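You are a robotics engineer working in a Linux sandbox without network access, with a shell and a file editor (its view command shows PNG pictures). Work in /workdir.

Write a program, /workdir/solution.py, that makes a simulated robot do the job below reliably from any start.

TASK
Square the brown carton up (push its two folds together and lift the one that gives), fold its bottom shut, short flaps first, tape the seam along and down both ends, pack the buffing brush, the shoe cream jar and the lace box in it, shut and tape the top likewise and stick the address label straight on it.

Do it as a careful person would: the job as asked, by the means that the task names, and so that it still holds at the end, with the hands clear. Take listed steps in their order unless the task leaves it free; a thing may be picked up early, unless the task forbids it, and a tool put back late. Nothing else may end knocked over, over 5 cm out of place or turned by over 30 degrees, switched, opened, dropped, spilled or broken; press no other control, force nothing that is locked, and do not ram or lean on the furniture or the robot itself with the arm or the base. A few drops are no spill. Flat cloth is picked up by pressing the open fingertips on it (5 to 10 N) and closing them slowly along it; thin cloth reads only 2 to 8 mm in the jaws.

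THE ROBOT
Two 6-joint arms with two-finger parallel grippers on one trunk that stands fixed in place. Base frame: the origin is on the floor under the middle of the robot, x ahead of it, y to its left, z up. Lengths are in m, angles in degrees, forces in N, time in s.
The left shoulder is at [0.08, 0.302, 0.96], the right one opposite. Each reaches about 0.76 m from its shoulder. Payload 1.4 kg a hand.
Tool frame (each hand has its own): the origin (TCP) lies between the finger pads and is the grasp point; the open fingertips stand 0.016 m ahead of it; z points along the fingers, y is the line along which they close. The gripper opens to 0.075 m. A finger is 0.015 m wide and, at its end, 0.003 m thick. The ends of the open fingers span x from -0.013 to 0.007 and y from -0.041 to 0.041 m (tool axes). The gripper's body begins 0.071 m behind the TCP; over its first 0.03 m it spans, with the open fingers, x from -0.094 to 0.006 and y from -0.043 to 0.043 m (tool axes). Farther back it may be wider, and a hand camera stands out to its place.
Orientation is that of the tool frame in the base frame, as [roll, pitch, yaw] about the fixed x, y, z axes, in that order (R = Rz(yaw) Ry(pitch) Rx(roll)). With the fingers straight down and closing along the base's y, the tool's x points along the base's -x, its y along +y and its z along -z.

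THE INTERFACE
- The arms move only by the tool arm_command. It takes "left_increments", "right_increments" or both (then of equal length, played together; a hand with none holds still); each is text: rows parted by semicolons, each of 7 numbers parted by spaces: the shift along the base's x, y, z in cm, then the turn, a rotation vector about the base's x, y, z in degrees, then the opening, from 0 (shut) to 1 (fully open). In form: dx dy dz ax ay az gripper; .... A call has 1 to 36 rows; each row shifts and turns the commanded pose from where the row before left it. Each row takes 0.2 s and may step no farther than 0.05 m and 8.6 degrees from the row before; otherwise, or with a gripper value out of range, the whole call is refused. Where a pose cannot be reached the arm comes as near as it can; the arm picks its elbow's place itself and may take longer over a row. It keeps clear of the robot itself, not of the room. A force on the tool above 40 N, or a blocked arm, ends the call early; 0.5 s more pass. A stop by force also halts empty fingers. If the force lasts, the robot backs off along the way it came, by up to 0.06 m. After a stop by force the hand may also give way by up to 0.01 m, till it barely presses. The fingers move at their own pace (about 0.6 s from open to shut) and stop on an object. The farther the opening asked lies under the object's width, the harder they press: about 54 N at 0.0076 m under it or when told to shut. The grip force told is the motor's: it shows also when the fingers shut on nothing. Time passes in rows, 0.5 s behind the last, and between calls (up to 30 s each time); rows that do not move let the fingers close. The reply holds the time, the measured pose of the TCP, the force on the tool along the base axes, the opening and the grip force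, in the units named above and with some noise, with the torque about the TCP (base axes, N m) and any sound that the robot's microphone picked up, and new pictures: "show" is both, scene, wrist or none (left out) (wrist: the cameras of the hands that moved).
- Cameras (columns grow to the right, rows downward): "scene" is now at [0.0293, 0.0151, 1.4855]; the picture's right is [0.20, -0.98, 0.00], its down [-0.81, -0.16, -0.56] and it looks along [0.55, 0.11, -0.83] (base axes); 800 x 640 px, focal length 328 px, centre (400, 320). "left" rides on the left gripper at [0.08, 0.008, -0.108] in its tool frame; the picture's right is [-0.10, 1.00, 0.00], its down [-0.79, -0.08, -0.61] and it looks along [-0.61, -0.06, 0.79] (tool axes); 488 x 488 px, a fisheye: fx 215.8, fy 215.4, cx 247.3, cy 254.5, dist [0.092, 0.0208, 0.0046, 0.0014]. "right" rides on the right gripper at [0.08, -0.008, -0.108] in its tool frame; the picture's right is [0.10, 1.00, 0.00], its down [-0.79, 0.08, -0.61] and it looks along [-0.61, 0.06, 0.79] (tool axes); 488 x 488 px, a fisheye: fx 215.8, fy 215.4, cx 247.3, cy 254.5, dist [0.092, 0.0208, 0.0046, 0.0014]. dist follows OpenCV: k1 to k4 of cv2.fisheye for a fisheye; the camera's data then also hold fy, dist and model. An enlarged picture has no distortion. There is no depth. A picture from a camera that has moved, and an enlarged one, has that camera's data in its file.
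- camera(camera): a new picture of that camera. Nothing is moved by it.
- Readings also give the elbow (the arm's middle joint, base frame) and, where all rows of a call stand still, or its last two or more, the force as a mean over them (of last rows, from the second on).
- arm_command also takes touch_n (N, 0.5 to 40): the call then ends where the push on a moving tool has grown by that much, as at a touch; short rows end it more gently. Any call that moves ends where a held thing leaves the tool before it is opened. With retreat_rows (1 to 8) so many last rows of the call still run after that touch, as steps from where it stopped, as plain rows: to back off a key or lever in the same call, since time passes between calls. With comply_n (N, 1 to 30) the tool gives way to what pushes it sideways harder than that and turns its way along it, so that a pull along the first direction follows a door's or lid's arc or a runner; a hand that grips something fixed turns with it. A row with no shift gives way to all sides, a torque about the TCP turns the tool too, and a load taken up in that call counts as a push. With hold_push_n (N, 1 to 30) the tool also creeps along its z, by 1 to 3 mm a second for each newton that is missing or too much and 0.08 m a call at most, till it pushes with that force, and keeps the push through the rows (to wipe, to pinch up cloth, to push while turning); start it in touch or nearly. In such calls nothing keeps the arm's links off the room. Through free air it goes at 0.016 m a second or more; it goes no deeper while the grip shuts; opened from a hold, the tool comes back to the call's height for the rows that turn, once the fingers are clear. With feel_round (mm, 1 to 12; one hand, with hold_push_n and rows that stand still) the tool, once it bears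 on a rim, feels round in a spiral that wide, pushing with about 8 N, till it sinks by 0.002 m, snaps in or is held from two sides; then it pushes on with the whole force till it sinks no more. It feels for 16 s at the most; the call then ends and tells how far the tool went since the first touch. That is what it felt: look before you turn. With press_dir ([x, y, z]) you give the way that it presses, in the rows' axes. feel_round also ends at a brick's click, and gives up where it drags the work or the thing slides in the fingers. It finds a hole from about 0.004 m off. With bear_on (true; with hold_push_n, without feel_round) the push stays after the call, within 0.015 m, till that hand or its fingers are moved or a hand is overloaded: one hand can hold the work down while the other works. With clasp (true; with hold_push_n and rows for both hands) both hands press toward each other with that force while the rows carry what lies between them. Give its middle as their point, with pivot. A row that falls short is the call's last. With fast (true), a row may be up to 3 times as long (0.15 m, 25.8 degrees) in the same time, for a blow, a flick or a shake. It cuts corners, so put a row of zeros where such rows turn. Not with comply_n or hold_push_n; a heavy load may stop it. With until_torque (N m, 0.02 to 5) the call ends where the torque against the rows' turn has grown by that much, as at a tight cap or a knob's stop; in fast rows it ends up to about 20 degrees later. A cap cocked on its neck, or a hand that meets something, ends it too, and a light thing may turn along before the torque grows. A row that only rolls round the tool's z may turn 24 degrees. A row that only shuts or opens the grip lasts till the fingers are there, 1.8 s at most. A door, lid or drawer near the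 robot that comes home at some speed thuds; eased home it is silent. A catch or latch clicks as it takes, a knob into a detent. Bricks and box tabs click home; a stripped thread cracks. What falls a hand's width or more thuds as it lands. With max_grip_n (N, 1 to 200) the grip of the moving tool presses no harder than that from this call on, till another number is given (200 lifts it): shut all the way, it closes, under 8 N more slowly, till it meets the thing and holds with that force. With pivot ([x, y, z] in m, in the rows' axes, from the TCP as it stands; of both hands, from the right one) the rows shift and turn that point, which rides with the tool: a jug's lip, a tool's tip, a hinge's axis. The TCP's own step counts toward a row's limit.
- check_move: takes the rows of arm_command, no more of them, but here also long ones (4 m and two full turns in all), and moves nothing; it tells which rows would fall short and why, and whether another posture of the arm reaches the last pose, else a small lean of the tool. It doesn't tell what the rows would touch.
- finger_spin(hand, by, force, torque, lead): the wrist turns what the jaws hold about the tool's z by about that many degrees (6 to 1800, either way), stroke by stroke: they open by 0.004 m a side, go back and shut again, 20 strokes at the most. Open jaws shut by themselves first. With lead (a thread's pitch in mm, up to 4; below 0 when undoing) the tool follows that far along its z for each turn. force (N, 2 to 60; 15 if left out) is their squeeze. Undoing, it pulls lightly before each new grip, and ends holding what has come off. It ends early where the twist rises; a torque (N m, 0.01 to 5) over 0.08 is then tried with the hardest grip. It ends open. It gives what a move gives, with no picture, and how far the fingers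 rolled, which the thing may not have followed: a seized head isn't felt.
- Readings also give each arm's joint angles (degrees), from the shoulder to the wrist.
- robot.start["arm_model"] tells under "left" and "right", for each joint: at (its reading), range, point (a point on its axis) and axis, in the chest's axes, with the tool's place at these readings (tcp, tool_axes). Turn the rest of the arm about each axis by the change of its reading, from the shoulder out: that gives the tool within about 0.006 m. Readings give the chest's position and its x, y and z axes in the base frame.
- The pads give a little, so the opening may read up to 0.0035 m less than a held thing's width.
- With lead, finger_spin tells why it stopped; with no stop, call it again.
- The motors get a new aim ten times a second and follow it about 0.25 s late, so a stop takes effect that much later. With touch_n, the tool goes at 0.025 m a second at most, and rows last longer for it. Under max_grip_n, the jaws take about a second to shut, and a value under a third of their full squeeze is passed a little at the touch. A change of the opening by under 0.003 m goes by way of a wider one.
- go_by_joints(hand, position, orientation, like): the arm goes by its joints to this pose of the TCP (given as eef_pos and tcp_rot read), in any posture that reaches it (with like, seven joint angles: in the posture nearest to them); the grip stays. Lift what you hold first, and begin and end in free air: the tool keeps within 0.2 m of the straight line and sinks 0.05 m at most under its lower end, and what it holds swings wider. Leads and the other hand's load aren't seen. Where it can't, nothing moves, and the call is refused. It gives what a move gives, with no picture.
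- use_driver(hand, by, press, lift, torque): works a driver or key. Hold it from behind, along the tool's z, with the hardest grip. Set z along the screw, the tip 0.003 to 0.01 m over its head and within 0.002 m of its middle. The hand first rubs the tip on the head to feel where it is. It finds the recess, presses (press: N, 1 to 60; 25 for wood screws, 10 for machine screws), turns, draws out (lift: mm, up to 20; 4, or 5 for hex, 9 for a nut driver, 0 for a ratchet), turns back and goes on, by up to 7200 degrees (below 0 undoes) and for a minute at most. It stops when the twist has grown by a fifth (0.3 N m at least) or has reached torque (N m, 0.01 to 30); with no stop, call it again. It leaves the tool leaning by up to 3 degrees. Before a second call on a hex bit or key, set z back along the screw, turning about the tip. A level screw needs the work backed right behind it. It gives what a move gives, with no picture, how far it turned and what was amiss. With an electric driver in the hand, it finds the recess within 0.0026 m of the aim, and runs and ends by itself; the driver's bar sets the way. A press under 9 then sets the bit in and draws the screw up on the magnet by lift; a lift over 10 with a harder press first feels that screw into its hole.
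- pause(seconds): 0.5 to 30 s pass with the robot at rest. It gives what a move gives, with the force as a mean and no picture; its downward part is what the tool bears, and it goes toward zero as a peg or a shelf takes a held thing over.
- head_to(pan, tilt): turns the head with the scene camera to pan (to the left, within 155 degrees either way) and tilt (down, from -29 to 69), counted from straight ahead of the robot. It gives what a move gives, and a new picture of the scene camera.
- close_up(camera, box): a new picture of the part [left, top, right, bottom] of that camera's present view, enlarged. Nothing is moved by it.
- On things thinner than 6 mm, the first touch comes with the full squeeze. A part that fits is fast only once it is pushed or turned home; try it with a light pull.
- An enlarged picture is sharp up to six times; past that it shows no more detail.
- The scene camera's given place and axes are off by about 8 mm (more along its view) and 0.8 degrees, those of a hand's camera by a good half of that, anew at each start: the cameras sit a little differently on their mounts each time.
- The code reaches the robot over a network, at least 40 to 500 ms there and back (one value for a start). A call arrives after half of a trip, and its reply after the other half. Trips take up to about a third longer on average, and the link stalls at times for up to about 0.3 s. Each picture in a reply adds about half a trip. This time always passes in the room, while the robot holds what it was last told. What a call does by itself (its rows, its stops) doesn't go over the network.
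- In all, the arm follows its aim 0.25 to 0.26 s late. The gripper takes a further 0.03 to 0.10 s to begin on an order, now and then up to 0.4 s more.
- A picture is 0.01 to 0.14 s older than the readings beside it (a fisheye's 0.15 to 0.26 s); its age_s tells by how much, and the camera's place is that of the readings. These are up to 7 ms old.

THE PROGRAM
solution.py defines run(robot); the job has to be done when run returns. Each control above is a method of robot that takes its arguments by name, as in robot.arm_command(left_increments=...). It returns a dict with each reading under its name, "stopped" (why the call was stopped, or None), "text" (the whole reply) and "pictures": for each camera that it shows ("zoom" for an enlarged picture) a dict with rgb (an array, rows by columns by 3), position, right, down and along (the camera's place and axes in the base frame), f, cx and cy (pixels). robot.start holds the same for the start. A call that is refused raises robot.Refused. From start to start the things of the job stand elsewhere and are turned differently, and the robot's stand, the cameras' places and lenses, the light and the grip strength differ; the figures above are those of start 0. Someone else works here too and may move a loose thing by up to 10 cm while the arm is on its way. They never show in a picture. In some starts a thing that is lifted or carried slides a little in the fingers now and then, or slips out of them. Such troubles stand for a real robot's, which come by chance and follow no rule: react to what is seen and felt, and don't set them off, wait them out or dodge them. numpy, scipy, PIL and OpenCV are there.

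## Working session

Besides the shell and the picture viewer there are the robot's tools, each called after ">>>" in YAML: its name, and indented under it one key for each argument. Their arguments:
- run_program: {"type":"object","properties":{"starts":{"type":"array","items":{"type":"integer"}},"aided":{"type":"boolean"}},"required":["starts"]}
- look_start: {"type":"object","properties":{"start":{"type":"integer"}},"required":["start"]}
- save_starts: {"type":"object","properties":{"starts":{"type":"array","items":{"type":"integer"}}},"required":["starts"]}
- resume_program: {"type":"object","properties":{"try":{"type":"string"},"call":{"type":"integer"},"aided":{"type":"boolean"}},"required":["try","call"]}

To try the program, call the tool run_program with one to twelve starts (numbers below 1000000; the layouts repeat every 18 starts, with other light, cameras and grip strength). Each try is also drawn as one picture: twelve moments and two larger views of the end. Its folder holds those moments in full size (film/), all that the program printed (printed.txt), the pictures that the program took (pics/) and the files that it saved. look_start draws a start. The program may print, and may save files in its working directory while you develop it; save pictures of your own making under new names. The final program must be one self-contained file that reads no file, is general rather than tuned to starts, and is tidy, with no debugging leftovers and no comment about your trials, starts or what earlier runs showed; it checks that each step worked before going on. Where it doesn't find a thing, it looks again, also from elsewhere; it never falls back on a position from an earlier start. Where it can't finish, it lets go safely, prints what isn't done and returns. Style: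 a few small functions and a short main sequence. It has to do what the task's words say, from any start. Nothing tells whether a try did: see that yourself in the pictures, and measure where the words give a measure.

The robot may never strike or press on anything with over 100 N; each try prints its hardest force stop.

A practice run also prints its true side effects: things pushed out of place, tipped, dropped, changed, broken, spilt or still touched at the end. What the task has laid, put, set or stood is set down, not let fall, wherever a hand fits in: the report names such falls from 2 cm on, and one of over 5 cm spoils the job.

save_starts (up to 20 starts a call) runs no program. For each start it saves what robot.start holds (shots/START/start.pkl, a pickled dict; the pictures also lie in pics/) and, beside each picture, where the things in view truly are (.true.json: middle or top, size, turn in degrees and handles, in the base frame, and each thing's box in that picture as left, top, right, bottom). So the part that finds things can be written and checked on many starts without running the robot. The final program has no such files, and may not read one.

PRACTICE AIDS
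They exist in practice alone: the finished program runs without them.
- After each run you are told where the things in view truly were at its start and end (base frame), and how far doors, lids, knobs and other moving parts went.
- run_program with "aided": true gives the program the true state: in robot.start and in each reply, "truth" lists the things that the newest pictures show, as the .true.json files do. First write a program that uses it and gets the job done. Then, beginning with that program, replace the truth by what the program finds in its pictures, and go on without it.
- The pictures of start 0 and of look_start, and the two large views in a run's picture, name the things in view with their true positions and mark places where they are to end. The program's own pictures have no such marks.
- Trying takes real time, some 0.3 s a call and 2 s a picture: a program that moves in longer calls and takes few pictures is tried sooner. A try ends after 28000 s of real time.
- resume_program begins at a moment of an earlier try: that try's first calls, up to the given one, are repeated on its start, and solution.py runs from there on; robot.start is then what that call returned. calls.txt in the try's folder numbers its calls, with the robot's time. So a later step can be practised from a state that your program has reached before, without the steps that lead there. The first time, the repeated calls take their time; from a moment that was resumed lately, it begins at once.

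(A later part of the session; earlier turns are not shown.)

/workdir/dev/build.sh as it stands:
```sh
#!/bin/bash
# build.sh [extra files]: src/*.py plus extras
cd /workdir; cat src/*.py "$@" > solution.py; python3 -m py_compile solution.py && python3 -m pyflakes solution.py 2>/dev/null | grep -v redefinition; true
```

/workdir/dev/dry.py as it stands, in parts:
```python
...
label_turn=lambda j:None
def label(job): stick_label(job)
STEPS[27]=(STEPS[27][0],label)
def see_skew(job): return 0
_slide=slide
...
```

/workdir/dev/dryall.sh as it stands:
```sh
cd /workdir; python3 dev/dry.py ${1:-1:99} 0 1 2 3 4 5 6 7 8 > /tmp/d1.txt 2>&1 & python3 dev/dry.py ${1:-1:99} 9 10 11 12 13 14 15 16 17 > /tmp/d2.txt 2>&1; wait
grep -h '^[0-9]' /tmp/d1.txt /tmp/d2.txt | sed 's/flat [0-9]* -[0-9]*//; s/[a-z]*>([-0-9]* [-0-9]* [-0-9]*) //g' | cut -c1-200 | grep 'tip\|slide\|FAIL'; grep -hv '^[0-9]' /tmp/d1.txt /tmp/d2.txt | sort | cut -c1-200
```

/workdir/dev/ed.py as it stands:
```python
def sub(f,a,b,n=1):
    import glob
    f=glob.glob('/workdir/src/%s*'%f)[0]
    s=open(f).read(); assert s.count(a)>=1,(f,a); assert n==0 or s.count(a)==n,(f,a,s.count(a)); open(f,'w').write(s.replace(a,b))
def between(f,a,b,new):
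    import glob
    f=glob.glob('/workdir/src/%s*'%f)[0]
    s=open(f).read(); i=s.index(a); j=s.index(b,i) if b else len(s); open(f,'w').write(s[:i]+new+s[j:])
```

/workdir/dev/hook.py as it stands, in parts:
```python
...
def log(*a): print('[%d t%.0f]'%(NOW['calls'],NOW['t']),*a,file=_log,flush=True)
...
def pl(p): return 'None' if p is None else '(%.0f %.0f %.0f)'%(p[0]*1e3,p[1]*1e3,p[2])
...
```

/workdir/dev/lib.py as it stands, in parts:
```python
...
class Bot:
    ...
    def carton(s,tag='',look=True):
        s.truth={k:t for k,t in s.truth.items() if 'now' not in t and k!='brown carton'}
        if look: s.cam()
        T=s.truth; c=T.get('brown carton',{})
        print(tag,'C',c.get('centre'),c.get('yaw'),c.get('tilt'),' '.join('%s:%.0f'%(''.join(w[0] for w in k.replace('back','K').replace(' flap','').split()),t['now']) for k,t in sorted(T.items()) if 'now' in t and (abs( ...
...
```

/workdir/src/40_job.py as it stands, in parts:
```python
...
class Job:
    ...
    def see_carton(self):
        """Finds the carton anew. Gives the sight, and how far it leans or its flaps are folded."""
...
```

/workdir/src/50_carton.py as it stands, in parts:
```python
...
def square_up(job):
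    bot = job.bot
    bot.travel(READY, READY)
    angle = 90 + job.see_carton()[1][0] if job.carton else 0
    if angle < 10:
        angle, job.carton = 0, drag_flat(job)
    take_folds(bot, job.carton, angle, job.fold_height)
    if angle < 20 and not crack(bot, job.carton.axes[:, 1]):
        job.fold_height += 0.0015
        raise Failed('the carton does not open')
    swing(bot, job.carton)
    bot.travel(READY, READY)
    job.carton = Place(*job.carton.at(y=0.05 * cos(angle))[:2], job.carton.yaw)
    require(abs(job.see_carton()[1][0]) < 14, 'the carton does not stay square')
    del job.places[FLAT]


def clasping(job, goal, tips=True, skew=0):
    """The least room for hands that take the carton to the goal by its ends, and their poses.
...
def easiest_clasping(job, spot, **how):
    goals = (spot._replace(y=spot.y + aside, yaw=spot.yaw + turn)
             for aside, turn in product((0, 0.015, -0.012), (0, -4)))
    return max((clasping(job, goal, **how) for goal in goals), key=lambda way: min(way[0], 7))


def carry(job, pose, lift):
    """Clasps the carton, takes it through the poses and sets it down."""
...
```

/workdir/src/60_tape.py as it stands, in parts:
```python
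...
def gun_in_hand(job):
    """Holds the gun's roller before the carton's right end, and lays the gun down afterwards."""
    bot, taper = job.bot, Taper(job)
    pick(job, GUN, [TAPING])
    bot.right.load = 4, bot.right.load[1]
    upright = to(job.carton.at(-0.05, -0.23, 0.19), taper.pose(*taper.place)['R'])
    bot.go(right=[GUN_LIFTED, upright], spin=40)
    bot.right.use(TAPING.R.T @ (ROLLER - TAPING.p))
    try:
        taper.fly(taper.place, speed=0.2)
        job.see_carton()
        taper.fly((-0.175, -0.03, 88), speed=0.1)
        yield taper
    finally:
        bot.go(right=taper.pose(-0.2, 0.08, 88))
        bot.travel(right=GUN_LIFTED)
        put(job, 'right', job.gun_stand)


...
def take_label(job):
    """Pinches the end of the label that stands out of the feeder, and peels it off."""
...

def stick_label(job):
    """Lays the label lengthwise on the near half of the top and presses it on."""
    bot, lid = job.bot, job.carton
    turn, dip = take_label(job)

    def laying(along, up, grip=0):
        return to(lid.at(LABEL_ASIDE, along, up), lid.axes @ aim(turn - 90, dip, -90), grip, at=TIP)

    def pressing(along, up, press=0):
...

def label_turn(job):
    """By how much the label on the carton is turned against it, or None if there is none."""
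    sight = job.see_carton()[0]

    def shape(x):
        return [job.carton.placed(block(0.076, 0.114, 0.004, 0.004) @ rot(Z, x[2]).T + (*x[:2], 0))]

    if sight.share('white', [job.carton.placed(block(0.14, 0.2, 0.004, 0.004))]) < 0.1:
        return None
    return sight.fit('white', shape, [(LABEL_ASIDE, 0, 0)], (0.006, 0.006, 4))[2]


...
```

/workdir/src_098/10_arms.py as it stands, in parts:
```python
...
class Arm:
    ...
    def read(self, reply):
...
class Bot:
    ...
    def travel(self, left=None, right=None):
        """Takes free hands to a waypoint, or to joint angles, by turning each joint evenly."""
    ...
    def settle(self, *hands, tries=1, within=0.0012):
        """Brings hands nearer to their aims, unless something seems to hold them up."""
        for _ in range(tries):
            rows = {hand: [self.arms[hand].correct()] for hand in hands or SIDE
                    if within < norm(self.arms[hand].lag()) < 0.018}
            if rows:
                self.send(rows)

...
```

View /workdir/v/m.png

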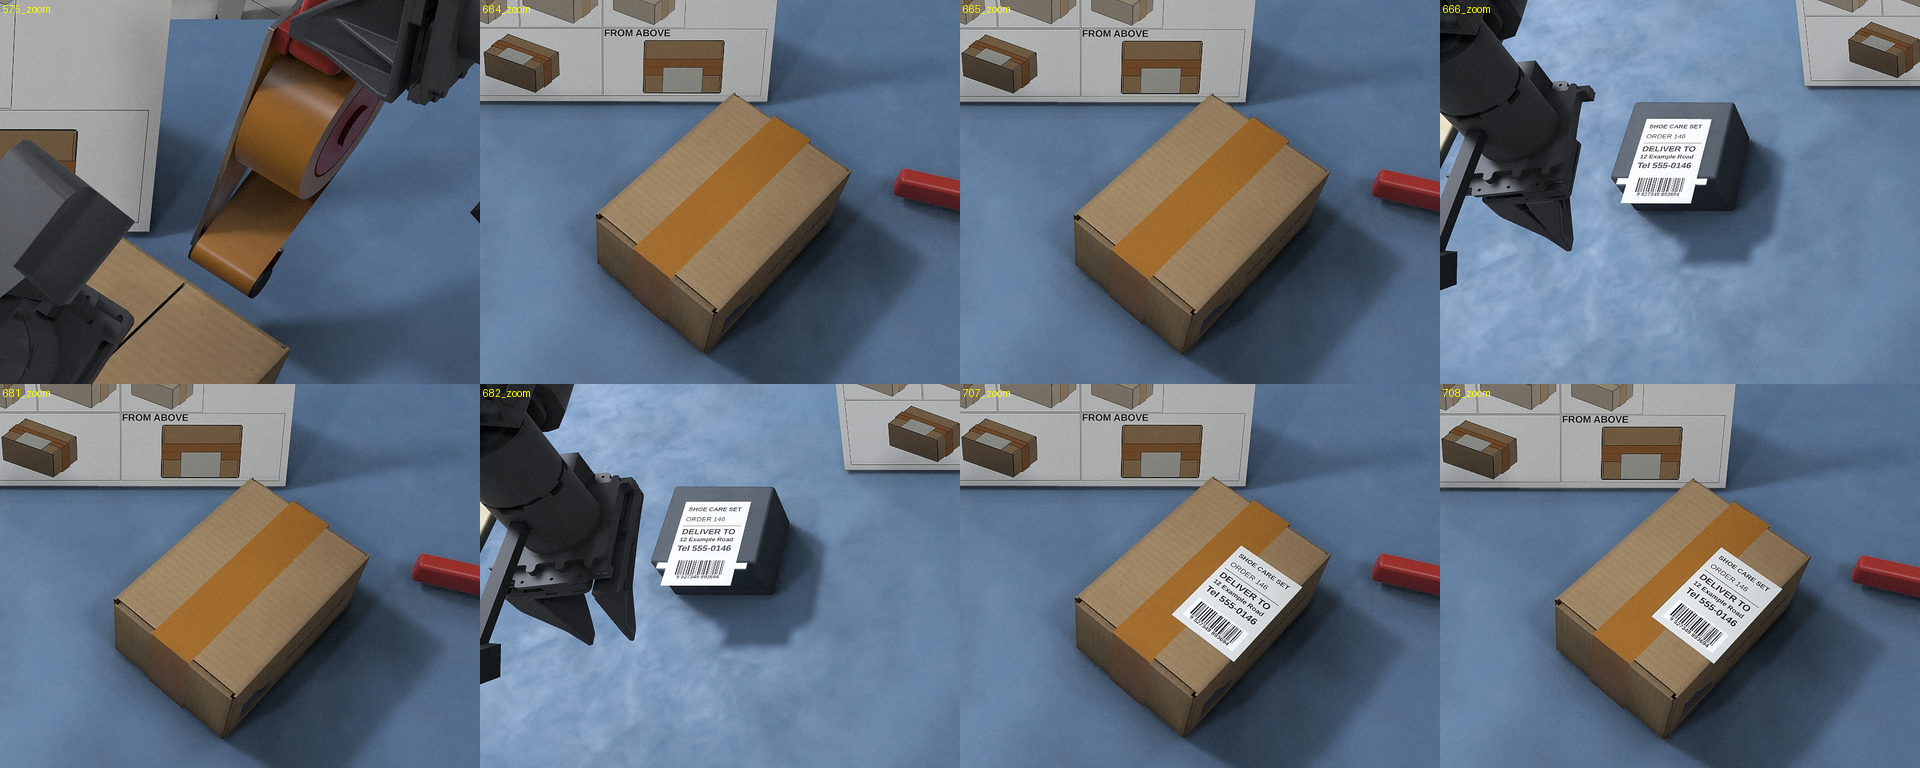

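```bash
cd /workdir; cat > /tmp/e.py <<'E'
exec(open('/workdir/dev/ed.py').read())
between('60','def stick_label(job):','def label_turn(job):','''def over_label(job, along, up, press=0):
    return to(job.carton.at(LABEL_ASIDE, along, 0.004 + up), job.carton.axes @ aim(35, 50), 0,
              -Z * press, at=TIP)


def press_label(job, along, stay=False):
    way = [over_label(job, along, 0.025), over_label(job, along, 0)]
    job.bot.go(right=[*way, over_label(job, along, 0, 6)], speed=0.06)
    if not stay:
        job.bot.go(right=way[::-1], speed=0.06)


def lay_label(job):
    """Lays the label lengthwise on the near half of the top and tacks it there."""
    bot, lid = job.bot, job.carton
    turn, dip = take_label(job)

    def laying(along, up, grip=0):
        return to(lid.at(LABEL_ASIDE, along, up), lid.axes @ aim(turn - 90, dip, -90), grip, at=TIP)

    bot.go([to(vec(0.4, 0.12, 0.98), laying(0, 0)['R']), laying(0.044, 0.12)],
           over_label(job, -0.12, 0.08))
    bot.settle(tries=2)
    bot.go(laying(0.044, 0.016), speed=0.05)
    bot.settle('left')
    press_label(job, -0.04)
    press_label(job, -0.012, stay=True)
    bot.go([laying(0.044, 0.016, 0.15), laying(0.074, 0.017, 0.15), laying(0.094, 0.08, 0.15)],
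           speed=0.04)
    bot.go(to(vec(0.4, 0.2, 0.98)), [over_label(job, -0.012, 0), over_label(job, -0.012, 0.025)])


''')
sub('60','''        stick_label(job)
    turn = label_turn(job)''','''        lay_label(job)
    else:
        job.bot.go(right=over_label(job, -0.12, 0.08))
        press_label(job, -0.04)
    for along in (0.01, 0.04):
        press_label(job, along)
    job.bot.go(right=over_label(job, -0.12, 0.08))
    job.bot.travel(READY, READY)
    turn = label_turn(job)''')
sub('60','def label(job):\n','def label(job):\n    """Sticks the label on the carton and presses it down all along."""\n')
sub('50','''    job.see_carton()
    ease, pose, goal = easiest_clasping(job, spot)
    if ease''','''    if job.see_carton()[1][0] < -14 and job.turns == 0:
        square_up(job)
    ease, pose, goal = easiest_clasping(job, spot)
    if ease''')
sub('50','    del job.places[FLAT]','    job.places.pop(FLAT, None)')
E
python3 /tmp/e.py; sed -i "s/^def label(job): stick_label(job)/_lt=[None,0]*99\nlabel_turn=lambda j:_lt.pop(0)/; s/^STEPS\[27\]=.*//" dev/dry.py
cat > dev/x_tip.py <<'E'
_true_up=true_up
def true_up(job):
    mode=int(abs(job.bot.robot.start['left_eef_pos'][0]+job.bot.robot.start['right_eef_pos'][1])*1e4+0.5)%3
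    if job.turns not in DONE and (mode!=0 if job.turns==1 else mode!=1):
        DONE.add(job.turns); job.see_carton(); real=job.carton
        job.carton=real._replace(x=max(real.x-0.055,job.front+0.09),yaw=3) if job.turns==1 else real._replace(x=max(job.front-0.015,0.27),yaw=4)
        log('  PROVOKE',mode,pl(job.carton))
        _,pose,_=clasping(job,real._replace(z=0),False,(33 if mode==1 else 22)*(job.turns==1))
        job.carton=real
        carry(job,lambda hand,t,*a: pose(hand,1-t,*a) if len(a)!=2 or a[0]<0.003 or t else pose(hand,1,*a),0.003)
    _true_up(job)
DONE=set()
STEPS[:]=[(n,true_up if s is _true_up else s,*a) for n,s,*a in STEPS]
E
bash dev/dryall.sh 27:99 | cut -c1-180; dev/build.sh dev/hook.py dev/x_ends.py dev/x_tip.py; cat dev/x_ends.py; python3 -c "import ast;ast.parse(open('/workdir/solution.py').read())"; awk 'length>100' src/*
```

```text
0  tip1>(-30 -3) 9s 
1  tip1>(-30 -3) 10s 
2  tip3>(-57 -3) 8s 
4  tip3>(-30 -3) 8s 
5  tip1>(-30 -3) 8s 
7  tip1>(-57 -3) tip3>(-30 -3) 9s 
8  tip1>(-30 -3) 8s 
10  slide0 tip2>(-57 -3) tip3>(-57 -3) 9s 
11  slide0 tip2>(-57 -3) tip3>(-57 -3) 9s 
13  slide0 tip2>(-30 -3) slide2 tip3>(-30 -3) 11s 
14  slide0 tip2>(-57 -3) tip3>(-57 -3) 10s 
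15  tip1>(-30 -3) 7s 

def _taped(r,job):
  with suppress(Failed,job.bot.robot.Refused):
    b,lid=job.bot,job.carton
    b.travel(right=to(vec(0.5,-0.33,0.94),aim(45,70),at=TCP)); b.pause(0.5); v=b.look_from('right'); m=v.project(lid.at(0,-HALF_LENGTH,-0.04))
    z=b.view(b.robot.close_up(camera='right',box=[int(m[0]-60),int(m[1]-60),int(m[0]+60),int(m[1]+60)])['pictures']['zoom'],'right'); b.travel(right=READY); ims=[]
    for s,view in ((-1,z),(1,b.look(lid.at(),0.2))):
        u,w=np.meshgrid(np.arange(-0.08,0.08,0.0007),np.arange(0.012,-0.11,-0.0007)); px=np.float32(view.project(lid.placed(np.dstack([-u*s,u*0+s*HALF_LENGTH,w]))))
        g=cv2.remap(view.rgb,px,None,cv2.INTER_LINEAR); g=np.uint8(np.clip(g*(170/np.percentile(g,80)),0,255))
        for h in (0,0.025,0.05,0.075): cv2.line(g,(0,int((h+0.012)/0.0007)),(25,int((h+0.012)/0.0007)),(255,0,0),1)
        ims.append(g)
    cv2.imwrite('ends%d.png'%job.turns,np.hstack(ims)[...,::-1])
after(G,'tape',_taped)
```

>>> run_program:
  starts: [123,124,125,126,127,128,129,130,131,132,133,134]
  aided: true

```text
start 123: the program ran to its end; ended at 747 s after 478 calls; force stops 0; side effects: care carton back top is still touched; picture: runs/100_start123/film.png
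truly, at the start (base frame, m): brown carton middle [0.463, 0.07, 0.742], turned -26.0 degrees; buffing brush middle [0.447, 0.332, 0.757], turned 1.0 degrees; brown carton inside top [0.444, 0.03, 0.818], turned -26.0 degrees; shoe cream jar middle [0.499, -0.302, 0.76], turned 28.0 degrees; lace box middle [0.495, 0.421, 0.752], turned -110.0 degrees; address label middle [0.639, 0.336, 0.815], turned -112.0 degrees; brown carton left bottom flap middle [0.395, 0.009, 0.748], turned to 0.0 degrees (shut 90.0, open 0.0); brown carton front bottom flap middle [0.425, -0.01, 0.742], turned to 0.0 degrees (shut 90.0, open 0.0); brown carton left wall middle [0.431, 0.085, 0.748], turned to 2.0 degrees (shut 90.0, open 0.0); red tape gun middle [0.5, -0.176, 0.769], turned 4.0 degrees; brown carton left top flap middle [0.468, 0.162, 0.748], turned to 0.0 degrees (shut 90.0, open 0.0); brown carton back bottom flap middle [0.56, -0.075, 0.751], turned to 0.0 degrees (shut 90.0, open 0.0); brown carton front top flap middle [0.502, 0.15, 0.742], turned to 0.0 degrees (shut 90.0, open 0.0); brown carton back wall middle [0.598, 0.005, 0.751], turned to 178.0 degrees (shut 90.0, open 0.0); brown carton back top flap middle [0.637, 0.086, 0.751], turned to 0.0 degrees (shut 90.0, open 0.0)
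truly, at the end (base frame, m): brown carton middle [0.338, -0.048, 0.808], turned -90.0 degrees; buffing brush middle [0.447, 0.332, 0.757], turned 1.0 degrees; brown carton inside top [0.279, -0.048, 0.742], turned -90.0 degrees; shoe cream jar middle [0.391, -0.363, 0.761], turned 31.0 degrees; lace box middle [0.495, 0.421, 0.752], turned -110.0 degrees; address label middle [0.639, 0.336, 0.815], turned -112.0 degrees; brown carton right top flap middle [0.239, -0.163, 0.865], turned to 0.5 degrees (shut 90.0, open 0.0); brown carton right wall middle [0.265, -0.163, 0.784], turned to 87.5 degrees (shut 90.0, open 0.0); brown carton left top flap middle [0.238, 0.06, 0.865], turned to 1.0 degrees (shut 90.0, open 0.0); brown carton front top flap middle [0.31, -0.048, 0.893], turned to 0.5 degrees (shut 90.0, open 0.0); brown carton right bottom flap middle [0.278, -0.125, 0.74], turned to 90.5 degrees (shut 90.0, open 0.0); red tape gun middle [0.496, -0.479, 0.769], turned -106.0 degrees; brown carton left wall middle [0.265, 0.061, 0.784], turned to 87.5 degrees (shut 90.0, open 0.0); brown carton back top flap middle [0.165, -0.054, 0.845], turned to 1.4 degrees (shut 90.0, open 0.0); brown carton front bottom flap middle [0.317, -0.048, 0.748], turned to 90.1 degrees (shut 90.0, open 0.0); brown carton back wall middle [0.192, -0.054, 0.761], turned to 92.5 degrees (shut 90.0, open 0.0)
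truly, parts that move: brown carton left bottom flap turns from 90 (shut) to 0 (open) degrees: 0 at the start, 0 to 146.1 on the way, 89.8 at the end; brown carton front bottom flap turns from 90 (shut) to 0 (open) degrees: 0 at the start, -1.1 to 90.4 on the way, 90.1 at the end; brown carton left wall turns from 90 (shut) to 0 (open) degrees: 2 at the start, 2 to 135 on the way, 87.5 at the end; brown carton left top flap turns from 90 (shut) to 0 (open) degrees: 0 at the start, 0 to 3.1 on the way, 1 at the end; brown carton back bottom flap turns from 90 (shut) to 0 (open) degrees: 0 at the start, -1.5 to 90.2 on the way, 90 at the end; brown carton front top flap turns from 90 (shut) to 0 (open) degrees: 0 at the start, -1 to 0.7 on the way, 0.5 at the end; brown carton back wall turns from 90 (shut) to 0 (open) degrees: 178 at the start, 45 to 178 on the way, 92.5 at the end; brown carton back top flap turns from 90 (shut) to 0 (open) degrees: 0 at the start, -0.9 to 1.7 on the way, 1.4 at the end
Trouble: the carton does not look as it should.
Trouble: the carton does not look as it should.
Trouble: the carton does not look as it should.
Trouble: the carton does not look as it should.
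GAVE UP 17 true it up for packing

start 124: the program ran to its end; ended at 1248 s after 706 calls; force stops 0; side effects: none; picture: runs/100_start124/film.png
truly, at the start (base frame, m): buffing brush middle [0.403, 0.205, 0.757], turned -44.0 degrees; brown carton inside top [0.432, 0.004, 0.818], turned -89.0 degrees; shoe cream jar middle [0.326, -0.48, 0.76], turned -180.0 degrees; lace box middle [0.409, 0.342, 0.752], turned -25.0 degrees; address label middle [0.574, 0.214, 0.815], turned -77.0 degrees; brown carton back bottom flap middle [0.391, -0.147, 0.751], turned to 0.0 degrees (shut 90.0, open 0.0); brown carton front bottom flap middle [0.388, 0.003, 0.742], turned to 0.0 degrees (shut 90.0, open 0.0); brown carton left bottom flap middle [0.391, 0.038, 0.748], turned to 0.0 degrees (shut 90.0, open 0.0); brown carton back wall middle [0.48, -0.145, 0.751], turned to 178.0 degrees (shut 90.0, open 0.0); brown carton left wall middle [0.476, 0.04, 0.748], turned to 2.0 degrees (shut 90.0, open 0.0); brown carton back top flap middle [0.568, -0.144, 0.751], turned to 0.0 degrees (shut 90.0, open 0.0); brown carton front top flap middle [0.566, 0.006, 0.742], turned to 0.0 degrees (shut 90.0, open 0.0); red tape gun middle [0.439, -0.327, 0.769], turned 10.0 degrees; brown carton left top flap middle [0.561, 0.041, 0.748], turned to 0.0 degrees (shut 90.0, open 0.0); label feeder middle [0.599, 0.22, 0.777], turned -77.0 degrees; leaflet middle [0.744, -0.145, 0.873], turned -93.0 degrees
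truly, at the end (base frame, m): brown carton middle [0.445, -0.049, 0.792], turned -94.0 degrees; lace box middle [0.353, -0.112, 0.759], turned -91.0 degrees; address label middle [0.336, -0.043, 0.845], turned 178.0 degrees; brown carton right wall middle [0.361, -0.159, 0.792], turned to 87.4 degrees (shut 90.0, open 0.0); brown carton right top flap middle [0.362, -0.121, 0.838], turned to 91.5 degrees (shut 90.0, open 0.0); red tape gun middle [0.442, -0.329, 0.769], turned 8.0 degrees; brown carton back top flap middle [0.33, -0.048, 0.843], turned to 90.2 degrees (shut 90.0, open 0.0); brown carton front top flap middle [0.407, -0.047, 0.843], turned to 90.2 degrees (shut 90.0, open 0.0); brown carton left wall middle [0.375, 0.064, 0.792], turned to 87.4 degrees (shut 90.0, open 0.0); brown carton back wall middle [0.291, -0.046, 0.792], turned to 92.6 degrees (shut 90.0, open 0.0); brown carton left top flap middle [0.375, 0.026, 0.839], turned to 89.9 degrees (shut 90.0, open 0.0); brown carton back bottom flap middle [0.33, -0.048, 0.742], turned to 90.0 degrees (shut 90.0, open 0.0); brown carton front bottom flap middle [0.407, -0.047, 0.742], turned to 90.0 degrees (shut 90.0, open 0.0); label feeder middle [0.599, 0.22, 0.777], turned -77.0 degrees
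truly, parts that move: brown carton back bottom flap turns from 90 (shut) to 0 (open) degrees: 0 at the start, -1.5 to 90.4 on the way, 90 at the end; brown carton front bottom flap turns from 90 (shut) to 0 (open) degrees: 0 at the start, -1.5 to 90.4 on the way, 90 at the end; brown carton left bottom flap turns from 90 (shut) to 0 (open) degrees: 0 at the start, 0 to 146.7 on the way, 89.7 at the end; brown carton back wall turns from 90 (shut) to 0 (open) degrees: 178 at the start, 45 to 178 on the way, 92.6 at the end; brown carton left wall turns from 90 (shut) to 0 (open) degrees: 2 at the start, 2 to 135 on the way, 87.4 at the end; brown carton back top flap turns from 90 (shut) to 0 (open) degrees: 0 at the start, -2 to 90.4 on the way, 90.2 at the end; brown carton front top flap turns from 90 (shut) to 0 (open) degrees: 0 at the start, -0.3 to 90.3 on the way, 90.2 at the end; brown carton left top flap turns from 90 (shut) to 0 (open) degrees: 0 at the start, -1.5 to 148.2 on the way, 89.9 at the end
DONE

start 125: the program ran to its end; ended at 422 s after 268 calls; force stops 0; side effects: none; picture: runs/100_start125/film.png
truly, at the start (base frame, m): brown carton middle [0.386, 0.05, 0.742], turned -85.0 degrees; buffing brush middle [0.378, 0.246, 0.757], turned -26.0 degrees; brown carton inside top [0.342, 0.046, 0.818], turned -85.0 degrees; shoe cream jar middle [0.493, -0.418, 0.76], turned -149.0 degrees; lace box middle [0.432, 0.375, 0.752], turned 83.0 degrees; address label middle [0.54, 0.295, 0.815], turned -59.0 degrees; brown carton back bottom flap middle [0.312, -0.108, 0.751], turned to 0.0 degrees (shut 90.0, open 0.0); brown carton left wall middle [0.383, 0.085, 0.748], turned to 2.0 degrees (shut 90.0, open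 0.0); brown carton front bottom flap middle [0.298, 0.042, 0.742], turned to 0.0 degrees (shut 90.0, open 0.0); brown carton back wall middle [0.4, -0.099, 0.751], turned to 178.0 degrees (shut 90.0, open 0.0); label feeder middle [0.562, 0.309, 0.777], turned -59.0 degrees; brown carton left bottom flap middle [0.298, 0.077, 0.748], turned to 0.0 degrees (shut 90.0, open 0.0); brown carton left top flap middle [0.467, 0.093, 0.748], turned to 0.0 degrees (shut 90.0, open 0.0); brown carton front top flap middle [0.475, 0.059, 0.742], turned to 0.0 degrees (shut 90.0, open 0.0); brown carton back top flap middle [0.489, -0.091, 0.751], turned to 0.0 degrees (shut 90.0, open 0.0); red tape gun middle [0.428, -0.276, 0.769], turned 9.0 degrees
truly, at the end (base frame, m): brown carton middle [0.334, -0.068, 0.866], turned 1.0 degrees; buffing brush middle [0.332, 0.39, 0.757], turned 63.0 degrees; brown carton inside top [0.332, 0.009, 0.911], turned 1.0 degrees; shoe cream jar middle [0.385, -0.407, 0.761], turned -145.0 degrees; lace box middle [0.434, 0.385, 0.752], turned 52.0 degrees; address label middle [0.54, 0.295, 0.815], turned -59.0 degrees; brown carton front bottom flap middle [0.334, -0.068, 0.955], turned to 0.1 degrees (shut 90.0, open 0.0); brown carton back bottom flap middle [0.398, 0.071, 0.955], turned to 0.0 degrees (shut 90.0, open 0.0); brown carton back wall middle [0.398, 0.071, 0.866], turned to 116.7 degrees (shut 90.0, open 0.0); brown carton front top flap middle [0.334, -0.068, 0.778], turned to 0.6 degrees (shut 90.0, open 0.0); red tape gun middle [0.491, -0.488, 0.769], turned -105.0 degrees; brown carton left bottom flap middle [0.254, 0.0, 0.951], turned to -0.0 degrees (shut 90.0, open 0.0); label feeder middle [0.562, 0.309, 0.777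], turned -59.0 degrees; brown carton back top flap middle [0.398, 0.071, 0.778], turned to 0.2 degrees (shut 90.0, open 0.0); brown carton left wall middle [0.254, 0.0, 0.866], turned to 63.3 degrees (shut 90.0, open 0.0); brown carton right bottom flap middle [0.478, 0.003, 0.951], turned to 0.1 degrees (shut 90.0, open 0.0)
truly, parts that move: brown carton back bottom flap turns from 90 (shut) to 0 (open) degrees: 0 at the start, 0 to 0 on the way, 0 at the end; brown carton left wall turns from 90 (shut) to 0 (open) degrees: 2 at the start, 2 to 135 on the way, 63.3 at the end; brown carton front bottom flap turns from 90 (shut) to 0 (open) degrees: 0 at the start, 0 to 0.1 on the way, 0.1 at the end; brown carton back wall turns from 90 (shut) to 0 (open) degrees: 178 at the start, 45 to 178 on the way, 116.7 at the end; brown carton left bottom flap turns from 90 (shut) to 0 (open) degrees: 0 at the start, 0 to 0 on the way, -0 at the end; brown carton left top flap turns from 90 (shut) to 0 (open) degrees: 0 at the start, 0 to 1.2 on the way, 0.8 at the end; brown carton front top flap turns from 90 (shut) to 0 (open) degrees: 0 at the start, 0 to 0.6 on the way, 0.6 at the end; brown carton back top flap turns from 90 (shut) to 0 (open) degrees: 0 at the start, 0 to 0.2 on the way, 0.2 at the end
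Trouble: the hands do not have the carton between them.
Trouble: the right arm cannot reach so far.
Trouble: the right arm cannot reach so far.
Trouble: the right arm cannot reach so far.
GAVE UP 7 true it up for folding

start 126: the program ran to its end; ended at 833 s after 455 calls; force stops 0; side effects: care carton back top is still touched; picture: runs/100_start126/film.png
truly, at the start (base frame, m): buffing brush middle [0.44, 0.364, 0.757], turned -118.0 degrees; brown carton inside top [0.431, 0.107, 0.818], turned -110.0 degrees; shoe cream jar middle [0.56, -0.323, 0.76], turned 17.0 degrees; lace box middle [0.391, 0.545, 0.752], turned 120.0 degrees; address label middle [0.59, 0.417, 0.815], turned -76.0 degrees; brown carton back bottom flap middle [0.339, -0.019, 0.751], turned to 0.0 degrees (shut 90.0, open 0.0); brown carton right bottom flap middle [0.331, -0.053, 0.744], turned to -0.0 degrees (shut 90.0, open 0.0); brown carton back wall middle [0.422, -0.049, 0.751], turned to 178.0 degrees (shut 90.0, open 0.0); brown carton front bottom flap middle [0.39, 0.122, 0.742], turned to 0.0 degrees (shut 90.0, open 0.0); brown carton left bottom flap middle [0.405, 0.154, 0.748], turned to 0.0 degrees (shut 90.0, open 0.0); brown carton back top flap middle [0.506, -0.079, 0.751], turned to 0.0 degrees (shut 90.0, open 0.0); brown carton left wall middle [0.485, 0.125, 0.748], turned to 2.0 degrees (shut 90.0, open 0.0); brown carton front top flap middle [0.557, 0.062, 0.742], turned to 0.0 degrees (shut 90.0, open 0.0); brown carton left top flap middle [0.565, 0.096, 0.748], turned to 0.0 degrees (shut 90.0, open 0.0); red tape gun middle [0.54, -0.18, 0.769], turned 12.0 degrees
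truly, at the end (base frame, m): brown carton middle [0.34, -0.042, 0.807], turned -88.0 degrees; buffing brush middle [0.431, 0.36, 0.757], turned -178.0 degrees; brown carton inside top [0.279, -0.045, 0.743], turned -88.0 degrees; shoe cream jar middle [0.383, -0.358, 0.761], turned 15.0 degrees; lace box middle [0.391, 0.545, 0.752], turned 120.0 degrees; address label middle [0.59, 0.417, 0.815], turned -76.0 degrees; brown carton right top flap middle [0.247, -0.157, 0.868], turned to 0.4 degrees (shut 90.0, open 0.0); brown carton right wall middle [0.271, -0.157, 0.787], turned to 89.6 degrees (shut 90.0, open 0.0); brown carton left top flap middle [0.238, 0.066, 0.866], turned to 0.7 degrees (shut 90.0, open 0.0); brown carton front top flap middle [0.315, -0.042, 0.892], turned to 0.5 degrees (shut 90.0, open 0.0); brown carton right bottom flap middle [0.283, -0.119, 0.741], turned to 89.8 degrees (shut 90.0, open 0.0); red tape gun middle [0.492, -0.456, 0.769], turned -105.0 degrees; brown carton left wall middle [0.262, 0.066, 0.784], turned to 89.6 degrees (shut 90.0, open 0.0); brown carton back top flap middle [0.168, -0.049, 0.849], turned to 1.1 degrees (shut 90.0, open 0.0); brown carton front bottom flap middle [0.318, -0.044, 0.748], turned to 90.1 degrees (shut 90.0, open 0.0); brown carton back wall middle [0.193, -0.049, 0.764], turned to 90.4 degrees (shut 90.0, open 0.0)
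truly, parts that move: brown carton back bottom flap turns from 90 (shut) to 0 (open) degrees: 0 at the start, -1.5 to 90.5 on the way, 90.1 at the end; brown carton right bottom flap turns from 90 (shut) to 0 (open) degrees: -0 at the start, -0 to 147.4 on the way, 89.8 at the end; brown carton back wall turns from 90 (shut) to 0 (open) degrees: 178 at the start, 45 to 178 on the way, 90.4 at the end; brown carton front bottom flap turns from 90 (shut) to 0 (open) degrees: 0 at the start, -0.8 to 90.6 on the way, 90.1 at the end; brown carton left bottom flap turns from 90 (shut) to 0 (open) degrees: 0 at the start, 0 to 140.2 on the way, 89.9 at the end; brown carton back top flap turns from 90 (shut) to 0 (open) degrees: 0 at the start, -1.8 to 1.5 on the way, 1.1 at the end; brown carton left wall turns from 90 (shut) to 0 (open) degrees: 2 at the start, 2 to 135 on the way, 89.6 at the end; brown carton front top flap turns from 90 (shut) to 0 (open) degrees: 0 at the start, 0 to 4.4 on the way, 0.5 at the end
Trouble: the carton does not look as it should.
Trouble: the carton does not look as it should.
Trouble: the carton does not look as it should.
Trouble: the carton does not look as it should.
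GAVE UP 17 true it up for packing

start 127: the program ran to its end; ended at 1255 s after 741 calls; force stops 0; side effects: none; picture: runs/100_start127/film.png
truly, at the start (base frame, m): brown carton middle [0.401, -0.001, 0.742], turned -66.0 degrees; buffing brush middle [0.368, 0.178, 0.757], turned 0.0 degrees; brown carton inside top [0.36, -0.019, 0.818], turned -66.0 degrees; shoe cream jar middle [0.507, -0.47, 0.76], turned 24.0 degrees; lace box middle [0.339, 0.3, 0.752], turned -146.0 degrees; address label middle [0.502, 0.29, 0.815], turned -75.0 degrees; brown carton back bottom flap middle [0.382, -0.174, 0.751], turned to 0.0 degrees (shut 90.0, open 0.0); brown carton front bottom flap middle [0.32, -0.038, 0.742], turned to 0.0 degrees (shut 90.0, open 0.0); brown carton left bottom flap middle [0.309, -0.004, 0.748], turned to 0.0 degrees (shut 90.0, open 0.0); brown carton back wall middle [0.463, -0.138, 0.751], turned to 178.0 degrees (shut 90.0, open 0.0); brown carton left wall middle [0.387, 0.031, 0.748], turned to 2.0 degrees (shut 90.0, open 0.0); red tape gun middle [0.445, -0.332, 0.769], turned -1.0 degrees; brown carton back top flap middle [0.544, -0.101, 0.751], turned to 0.0 degrees (shut 90.0, open 0.0); brown carton front top flap middle [0.482, 0.035, 0.742], turned to 0.0 degrees (shut 90.0, open 0.0); brown carton left top flap middle [0.464, 0.066, 0.748], turned to 0.0 degrees (shut 90.0, open 0.0); label feeder middle [0.527, 0.297, 0.777], turned -75.0 degrees
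truly, at the end (base frame, m): brown carton middle [0.446, -0.053, 0.792], turned -93.0 degrees; lace box middle [0.353, -0.111, 0.759], turned -90.0 degrees; address label middle [0.333, -0.04, 0.845], turned 178.0 degrees; brown carton right wall middle [0.364, -0.161, 0.792], turned to 89.7 degrees (shut 90.0, open 0.0); brown carton right top flap middle [0.366, -0.123, 0.839], turned to 90.0 degrees (shut 90.0, open 0.0); red tape gun middle [0.443, -0.334, 0.769], turned -2.0 degrees; label feeder middle [0.527, 0.297, 0.777], turned -75.0 degrees; brown carton back top flap middle [0.331, -0.048, 0.843], turned to 90.3 degrees (shut 90.0, open 0.0); brown carton left wall middle [0.374, 0.062, 0.792], turned to 89.7 degrees (shut 90.0, open 0.0); brown carton front top flap middle [0.408, -0.051, 0.843], turned to 90.3 degrees (shut 90.0, open 0.0); brown carton back wall middle [0.293, -0.047, 0.792], turned to 90.3 degrees (shut 90.0, open 0.0); brown carton left top flap middle [0.373, 0.024, 0.838], turned to 92.0 degrees (shut 90.0, open 0.0)
truly, parts that move: brown carton back bottom flap turns from 90 (shut) to 0 (open) degrees: 0 at the start, -1.5 to 90.4 on the way, 90.1 at the end; brown carton front bottom flap turns from 90 (shut) to 0 (open) degrees: 0 at the start, -1 to 90.5 on the way, 90 at the end; brown carton left bottom flap turns from 90 (shut) to 0 (open) degrees: 0 at the start, 0 to 143.2 on the way, 89.7 at the end; brown carton back wall turns from 90 (shut) to 0 (open) degrees: 178 at the start, 45 to 178 on the way, 90.3 at the end; brown carton left wall turns from 90 (shut) to 0 (open) degrees: 2 at the start, 2 to 135 on the way, 89.7 at the end; brown carton back top flap turns from 90 (shut) to 0 (open) degrees: 0 at the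 start, -0.9 to 90.6 on the way, 90.3 at the end; brown carton front top flap turns from 90 (shut) to 0 (open) degrees: 0 at the start, 0 to 90.6 on the way, 90.3 at the end; brown carton left top flap turns from 90 (shut) to 0 (open) degrees: 0 at the start, -1 to 151.8 on the way, 92 at the end
DONE

start 128: the program ran to its end; ended at 342 s after 231 calls; force stops 0; side effects: none; picture: runs/100_start128/film.png
truly, at the start (base frame, m): buffing brush middle [0.327, 0.315, 0.757], turned -153.0 degrees; brown carton inside top [0.392, 0.11, 0.818], turned -90.0 degrees; shoe cream jar middle [0.339, -0.413, 0.76], turned -11.0 degrees; lace box middle [0.327, 0.425, 0.752], turned -134.0 degrees; address label middle [0.532, 0.335, 0.815], turned -90.0 degrees; brown carton back bottom flap middle [0.348, -0.04, 0.751], turned to 0.0 degrees (shut 90.0, open 0.0); brown carton front bottom flap middle [0.348, 0.11, 0.742], turned to 0.0 degrees (shut 90.0, open 0.0); brown carton back wall middle [0.437, -0.04, 0.751], turned to 178.0 degrees (shut 90.0, open 0.0); label feeder middle [0.558, 0.335, 0.777], turned -90.0 degrees; brown carton left bottom flap middle [0.352, 0.145, 0.748], turned to 0.0 degrees (shut 90.0, open 0.0); brown carton left wall middle [0.437, 0.145, 0.748], turned to 2.0 degrees (shut 90.0, open 0.0); brown carton left top flap middle [0.522, 0.145, 0.748], turned to 0.0 degrees (shut 90.0, open 0.0); brown carton back top flap middle [0.526, -0.04, 0.751], turned to 0.0 degrees (shut 90.0, open 0.0); brown carton front top flap middle [0.526, 0.11, 0.742], turned to 0.0 degrees (shut 90.0, open 0.0); red tape gun middle [0.461, -0.251, 0.769], turned 10.0 degrees
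truly, at the end (base frame, m): brown carton middle [0.356, -0.087, 0.866], turned -42.0 degrees; buffing brush middle [0.391, 0.383, 0.757], turned -123.0 degrees; brown carton inside top [0.407, -0.029, 0.911], turned -42.0 degrees; shoe cream jar middle [0.339, -0.413, 0.76], turned -11.0 degrees; lace box middle [0.327, 0.425, 0.752], turned -134.0 degrees; address label middle [0.532, 0.335, 0.815], turned -90.0 degrees; brown carton front bottom flap middle [0.356, -0.087, 0.955], turned to 0.1 degrees (shut 90.0, open 0.0); brown carton right bottom flap middle [0.508, -0.128, 0.951], turned to 0.1 degrees (shut 90.0, open 0.0); brown carton left bottom flap middle [0.342, 0.022, 0.951], turned to -0.0 degrees (shut 90.0, open 0.0); brown carton right wall middle [0.508, -0.128, 0.866], turned to 67.3 degrees (shut 90.0, open 0.0); label feeder middle [0.558, 0.335, 0.777], turned -90.0 degrees; brown carton left wall middle [0.342, 0.022, 0.866], turned to 67.3 degrees (shut 90.0, open 0.0); brown carton front top flap middle [0.356, -0.086, 0.778], turned to 0.5 degrees (shut 90.0, open 0.0); red tape gun middle [0.491, -0.498, 0.769], turned -105.0 degrees; brown carton right top flap middle [0.508, -0.128, 0.782], turned to -0.0 degrees (shut 90.0, open 0.0); brown carton left top flap middle [0.342, 0.022, 0.782], turned to 1.2 degrees (shut 90.0, open 0.0)
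truly, parts that move: brown carton back bottom flap turns from 90 (shut) to 0 (open) degrees: 0 at the start, 0 to 0 on the way, 0 at the end; brown carton front bottom flap turns from 90 (shut) to 0 (open) degrees: 0 at the start, 0 to 0.1 on the way, 0.1 at the end; brown carton back wall turns from 90 (shut) to 0 (open) degrees: 178 at the start, 48.9 to 178 on the way, 112.7 at the end; brown carton left bottom flap turns from 90 (shut) to 0 (open) degrees: 0 at the start, 0 to 0 on the way, -0 at the end; brown carton left wall turns from 90 (shut) to 0 (open) degrees: 2 at the start, 2 to 131.1 on the way, 67.3 at the end; brown carton left top flap turns from 90 (shut) to 0 (open) degrees: 0 at the start, 0 to 2.2 on the way, 1.2 at the end; brown carton back top flap turns from 90 (shut) to 0 (open) degrees: 0 at the start, 0 to 0.6 on the way, 0.6 at the end; brown carton front top flap turns from 90 (shut) to 0 (open) degrees: 0 at the start, 0 to 0.8 on the way, 0.5 at the end
Trouble: the right arm cannot reach so far.
Trouble: the right arm cannot reach so far.
Trouble: the right arm cannot reach so far.
Trouble: the right arm cannot reach so far.
GAVE UP 7 true it up for folding

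start 129: the program ran to its end; ended at 418 s after 246 calls; force stops 0; side effects: none; picture: runs/100_start129/film.png
truly, at the start (base frame, m): buffing brush middle [0.427, 0.299, 0.757], turned -14.0 degrees; brown carton inside top [0.431, 0.074, 0.818], turned -109.0 degrees; shoe cream jar middle [0.549, -0.392, 0.76], turned -154.0 degrees; lace box middle [0.481, 0.459, 0.752], turned 92.0 degrees; address label middle [0.567, 0.34, 0.815], turned -97.0 degrees; brown carton back bottom flap middle [0.341, -0.054, 0.751], turned to 0.0 degrees (shut 90.0, open 0.0); brown carton right bottom flap middle [0.334, -0.088, 0.744], turned to -0.0 degrees (shut 90.0, open 0.0); brown carton back wall middle [0.425, -0.082, 0.751], turned to 178.0 degrees (shut 90.0, open 0.0); brown carton front bottom flap middle [0.389, 0.088, 0.742], turned to 0.0 degrees (shut 90.0, open 0.0); brown carton left bottom flap middle [0.404, 0.12, 0.748], turned to 0.0 degrees (shut 90.0, open 0.0); brown carton back top flap middle [0.51, -0.111, 0.751], turned to 0.0 degrees (shut 90.0, open 0.0); brown carton left wall middle [0.484, 0.093, 0.748], turned to 2.0 degrees (shut 90.0, open 0.0); brown carton front top flap middle [0.557, 0.032, 0.742], turned to 0.0 degrees (shut 90.0, open 0.0); brown carton left top flap middle [0.565, 0.066, 0.748], turned to 0.0 degrees (shut 90.0, open 0.0); red tape gun middle [0.545, -0.228, 0.769], turned 6.0 degrees
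truly, at the end (base frame, m): brown carton middle [0.386, -0.089, 0.866], turned 2.0 degrees; buffing brush middle [0.406, 0.364, 0.757], turned -14.0 degrees; brown carton inside top [0.384, -0.012, 0.911], turned 2.0 degrees; shoe cream jar middle [0.393, -0.397, 0.761], turned -156.0 degrees; lace box middle [0.481, 0.459, 0.752], turned 92.0 degrees; address label middle [0.567, 0.34, 0.815], turned -97.0 degrees; brown carton front bottom flap middle [0.386, -0.089, 0.955], turned to 0.1 degrees (shut 90.0, open 0.0); brown carton left bottom flap middle [0.302, -0.02, 0.951], turned to 0.3 degrees (shut 90.0, open 0.0); brown carton front top flap middle [0.386, -0.089, 0.778], turned to 0.3 degrees (shut 90.0, open 0.0); red tape gun middle [0.497, -0.474, 0.769], turned -105.0 degrees; brown carton back bottom flap middle [0.441, 0.054, 0.955], turned to 0.3 degrees (shut 90.0, open 0.0); brown carton left wall middle [0.302, -0.02, 0.866], turned to 66.9 degrees (shut 90.0, open 0.0); brown carton back wall middle [0.441, 0.054, 0.866], turned to 113.1 degrees (shut 90.0, open 0.0); brown carton left top flap middle [0.302, -0.02, 0.782], turned to 0.8 degrees (shut 90.0, open 0.0); label feeder middle [0.593, 0.337, 0.777], turned -97.0 degrees; brown carton back top flap middle [0.441, 0.054, 0.778], turned to -0.2 degrees (shut 90.0, open 0.0)
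truly, parts that move: brown carton back bottom flap turns from 90 (shut) to 0 (open) degrees: 0 at the start, 0 to 0.3 on the way, 0.3 at the end; brown carton right bottom flap turns from 90 (shut) to 0 (open) degrees: -0 at the start, -0 to -0 on the way, 0 at the end; brown carton back wall turns from 90 (shut) to 0 (open) degrees: 178 at the start, 45 to 178 on the way, 113.1 at the end; brown carton front bottom flap turns from 90 (shut) to 0 (open) degrees: 0 at the start, 0 to 0.3 on the way, 0.1 at the end; brown carton left bottom flap turns from 90 (shut) to 0 (open) degrees: 0 at the start, 0 to 0.3 on the way, 0.3 at the end; brown carton back top flap turns from 90 (shut) to 0 (open) degrees: 0 at the start, -0.3 to 0 on the way, -0.2 at the end; brown carton left wall turns from 90 (shut) to 0 (open) degrees: 2 at the start, 2 to 135 on the way, 66.9 at the end; brown carton front top flap turns from 90 (shut) to 0 (open) degrees: 0 at the start, 0 to 0.3 on the way, 0.3 at the end
Trouble: the hands do not have the carton between them.
Trouble: the hands do not have the carton between them.
Trouble: the left arm cannot reach so far.
Trouble: the left arm cannot reach so far.
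GAVE UP 7 true it up for folding

start 130: the program ran to its end; ended at 436 s after 245 calls; force stops 0; side effects: none; picture: runs/100_start130/film.png
truly, at the start (base frame, m): brown carton middle [0.387, 0.11, 0.742], turned -90.0 degrees; buffing brush middle [0.293, 0.289, 0.757], turned -177.0 degrees; brown carton inside top [0.342, 0.11, 0.818], turned -90.0 degrees; shoe cream jar middle [0.416, -0.402, 0.76], turned 123.0 degrees; lace box middle [0.308, 0.471, 0.752], turned 125.0 degrees; address label middle [0.482, 0.335, 0.815], turned -90.0 degrees; brown carton back bottom flap middle [0.298, -0.04, 0.751], turned to 0.0 degrees (shut 90.0, open 0.0); brown carton back wall middle [0.387, -0.04, 0.751], turned to 178.0 degrees (shut 90.0, open 0.0); brown carton front bottom flap middle [0.298, 0.11, 0.742], turned to 0.0 degrees (shut 90.0, open 0.0); brown carton left bottom flap middle [0.302, 0.145, 0.748], turned to 0.0 degrees (shut 90.0, open 0.0); label feeder middle [0.508, 0.335, 0.777], turned -90.0 degrees; brown carton left wall middle [0.387, 0.145, 0.748], turned to 2.0 degrees (shut 90.0, open 0.0); brown carton back top flap middle [0.476, -0.04, 0.751], turned to 0.0 degrees (shut 90.0, open 0.0); brown carton left top flap middle [0.472, 0.145, 0.748], turned to 0.0 degrees (shut 90.0, open 0.0); brown carton front top flap middle [0.476, 0.11, 0.742], turned to 0.0 degrees (shut 90.0, open 0.0); red tape gun middle [0.411, -0.251, 0.769], turned 10.0 degrees
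truly, at the end (base frame, m): brown carton middle [0.275, -0.114, 0.866], turned -40.0 degrees; buffing brush middle [0.309, 0.35, 0.757], turned -178.0 degrees; brown carton inside top [0.324, -0.055, 0.911], turned -40.0 degrees; shoe cream jar middle [0.416, -0.402, 0.76], turned 123.0 degrees; lace box middle [0.308, 0.471, 0.752], turned 125.0 degrees; address label middle [0.482, 0.335, 0.815], turned -90.0 degrees; brown carton front bottom flap middle [0.275, -0.114, 0.955], turned to 0.1 degrees (shut 90.0, open 0.0); brown carton right bottom flap middle [0.428, -0.152, 0.951], turned to 0.1 degrees (shut 90.0, open 0.0); brown carton right wall middle [0.428, -0.152, 0.866], turned to 66.2 degrees (shut 90.0, open 0.0); label feeder middle [0.508, 0.335, 0.777], turned -90.0 degrees; brown carton right top flap middle [0.428, -0.152, 0.782], turned to -0.0 degrees (shut 90.0, open 0.0); brown carton front top flap middle [0.275, -0.114, 0.778], turned to 0.4 degrees (shut 90.0, open 0.0); brown carton back bottom flap middle [0.411, -0.045, 0.955], turned to 0.0 degrees (shut 90.0, open 0.0); brown carton back wall middle [0.411, -0.045, 0.866], turned to 113.8 degrees (shut 90.0, open 0.0); red tape gun middle [0.479, -0.5, 0.769], turned -106.0 degrees; brown carton left bottom flap middle [0.258, -0.007, 0.951], turned to 0.0 degrees (shut 90.0, open 0.0)
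truly, parts that move: brown carton back bottom flap turns from 90 (shut) to 0 (open) degrees: 0 at the start, 0 to 0 on the way, 0 at the end; brown carton back wall turns from 90 (shut) to 0 (open) degrees: 178 at the start, 45 to 178 on the way, 113.8 at the end; brown carton front bottom flap turns from 90 (shut) to 0 (open) degrees: 0 at the start, 0 to 0.1 on the way, 0.1 at the end; brown carton left bottom flap turns from 90 (shut) to 0 (open) degrees: 0 at the start, 0 to 0 on the way, 0 at the end; brown carton left wall turns from 90 (shut) to 0 (open) degrees: 2 at the start, 2 to 135 on the way, 66.2 at the end; brown carton back top flap turns from 90 (shut) to 0 (open) degrees: 0 at the start, 0 to 0.5 on the way, 0.2 at the end; brown carton left top flap turns from 90 (shut) to 0 (open) degrees: 0 at the start, 0 to 0.8 on the way, 0.8 at the end; brown carton front top flap turns from 90 (shut) to 0 (open) degrees: 0 at the start, 0 to 0.4 on the way, 0.4 at the end
Trouble: the hands do not have the carton between them.
Trouble: a pose was out of reach.
Trouble: the hands do not have the carton between them.
Trouble: the right arm cannot reach so far.
GAVE UP 7 true it up for folding

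start 131: the program ran to its end; ended at 412 s after 241 calls; force stops 0; side effects: none; picture: runs/100_start131/film.png
truly, at the start (base frame, m): buffing brush middle [0.428, 0.237, 0.757], turned -156.0 degrees; brown carton inside top [0.462, 0.047, 0.818], turned -103.0 degrees; shoe cream jar middle [0.427, -0.47, 0.76], turned -97.0 degrees; lace box middle [0.468, 0.376, 0.752], turned 17.0 degrees; address label middle [0.579, 0.255, 0.815], turned -95.0 degrees; brown carton back bottom flap middle [0.384, -0.088, 0.751], turned to 0.0 degrees (shut 90.0, open 0.0); brown carton back wall middle [0.47, -0.109, 0.751], turned to 178.0 degrees (shut 90.0, open 0.0); brown carton front bottom flap middle [0.419, 0.058, 0.742], turned to 0.0 degrees (shut 90.0, open 0.0); brown carton left bottom flap middle [0.431, 0.091, 0.748], turned to 0.0 degrees (shut 90.0, open 0.0); brown carton back top flap middle [0.557, -0.129, 0.751], turned to 0.0 degrees (shut 90.0, open 0.0); brown carton left wall middle [0.513, 0.071, 0.748], turned to 2.0 degrees (shut 90.0, open 0.0); brown carton front top flap middle [0.592, 0.016, 0.742], turned to 0.0 degrees (shut 90.0, open 0.0); brown carton left top flap middle [0.596, 0.052, 0.748], turned to 0.0 degrees (shut 90.0, open 0.0); label feeder middle [0.605, 0.253, 0.777], turned -95.0 degrees; red tape gun middle [0.61, -0.294, 0.769], turned 2.0 degrees
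truly, at the end (base frame, m): brown carton middle [0.309, -0.062, 0.866], turned -54.0 degrees; buffing brush middle [0.452, 0.465, 0.757], turned -156.0 degrees; brown carton inside top [0.372, -0.017, 0.911], turned -54.0 degrees; shoe cream jar middle [0.395, -0.383, 0.761], turned -92.0 degrees; lace box middle [0.468, 0.376, 0.752], turned 17.0 degrees; address label middle [0.579, 0.255, 0.815], turned -95.0 degrees; brown carton right bottom flap middle [0.448, -0.135, 0.951], turned to 0.0 degrees (shut 90.0, open 0.0); brown carton front bottom flap middle [0.309, -0.062, 0.955], turned to 0.1 degrees (shut 90.0, open 0.0); brown carton right wall middle [0.448, -0.135, 0.866], turned to 67.7 degrees (shut 90.0, open 0.0); brown carton left bottom flap middle [0.319, 0.048, 0.951], turned to 0.3 degrees (shut 90.0, open 0.0); brown carton left wall middle [0.319, 0.048, 0.866], turned to 67.7 degrees (shut 90.0, open 0.0); brown carton right top flap middle [0.448, -0.135, 0.782], turned to 0.2 degrees (shut 90.0, open 0.0); red tape gun middle [0.486, -0.476, 0.769], turned -105.0 degrees; brown carton front top flap middle [0.31, -0.062, 0.778], turned to 0.9 degrees (shut 90.0, open 0.0); brown carton left top flap middle [0.319, 0.047, 0.782], turned to 1.0 degrees (shut 90.0, open 0.0); brown carton back bottom flap middle [0.458, -0.025, 0.955], turned to 0.0 degrees (shut 90.0, open 0.0)
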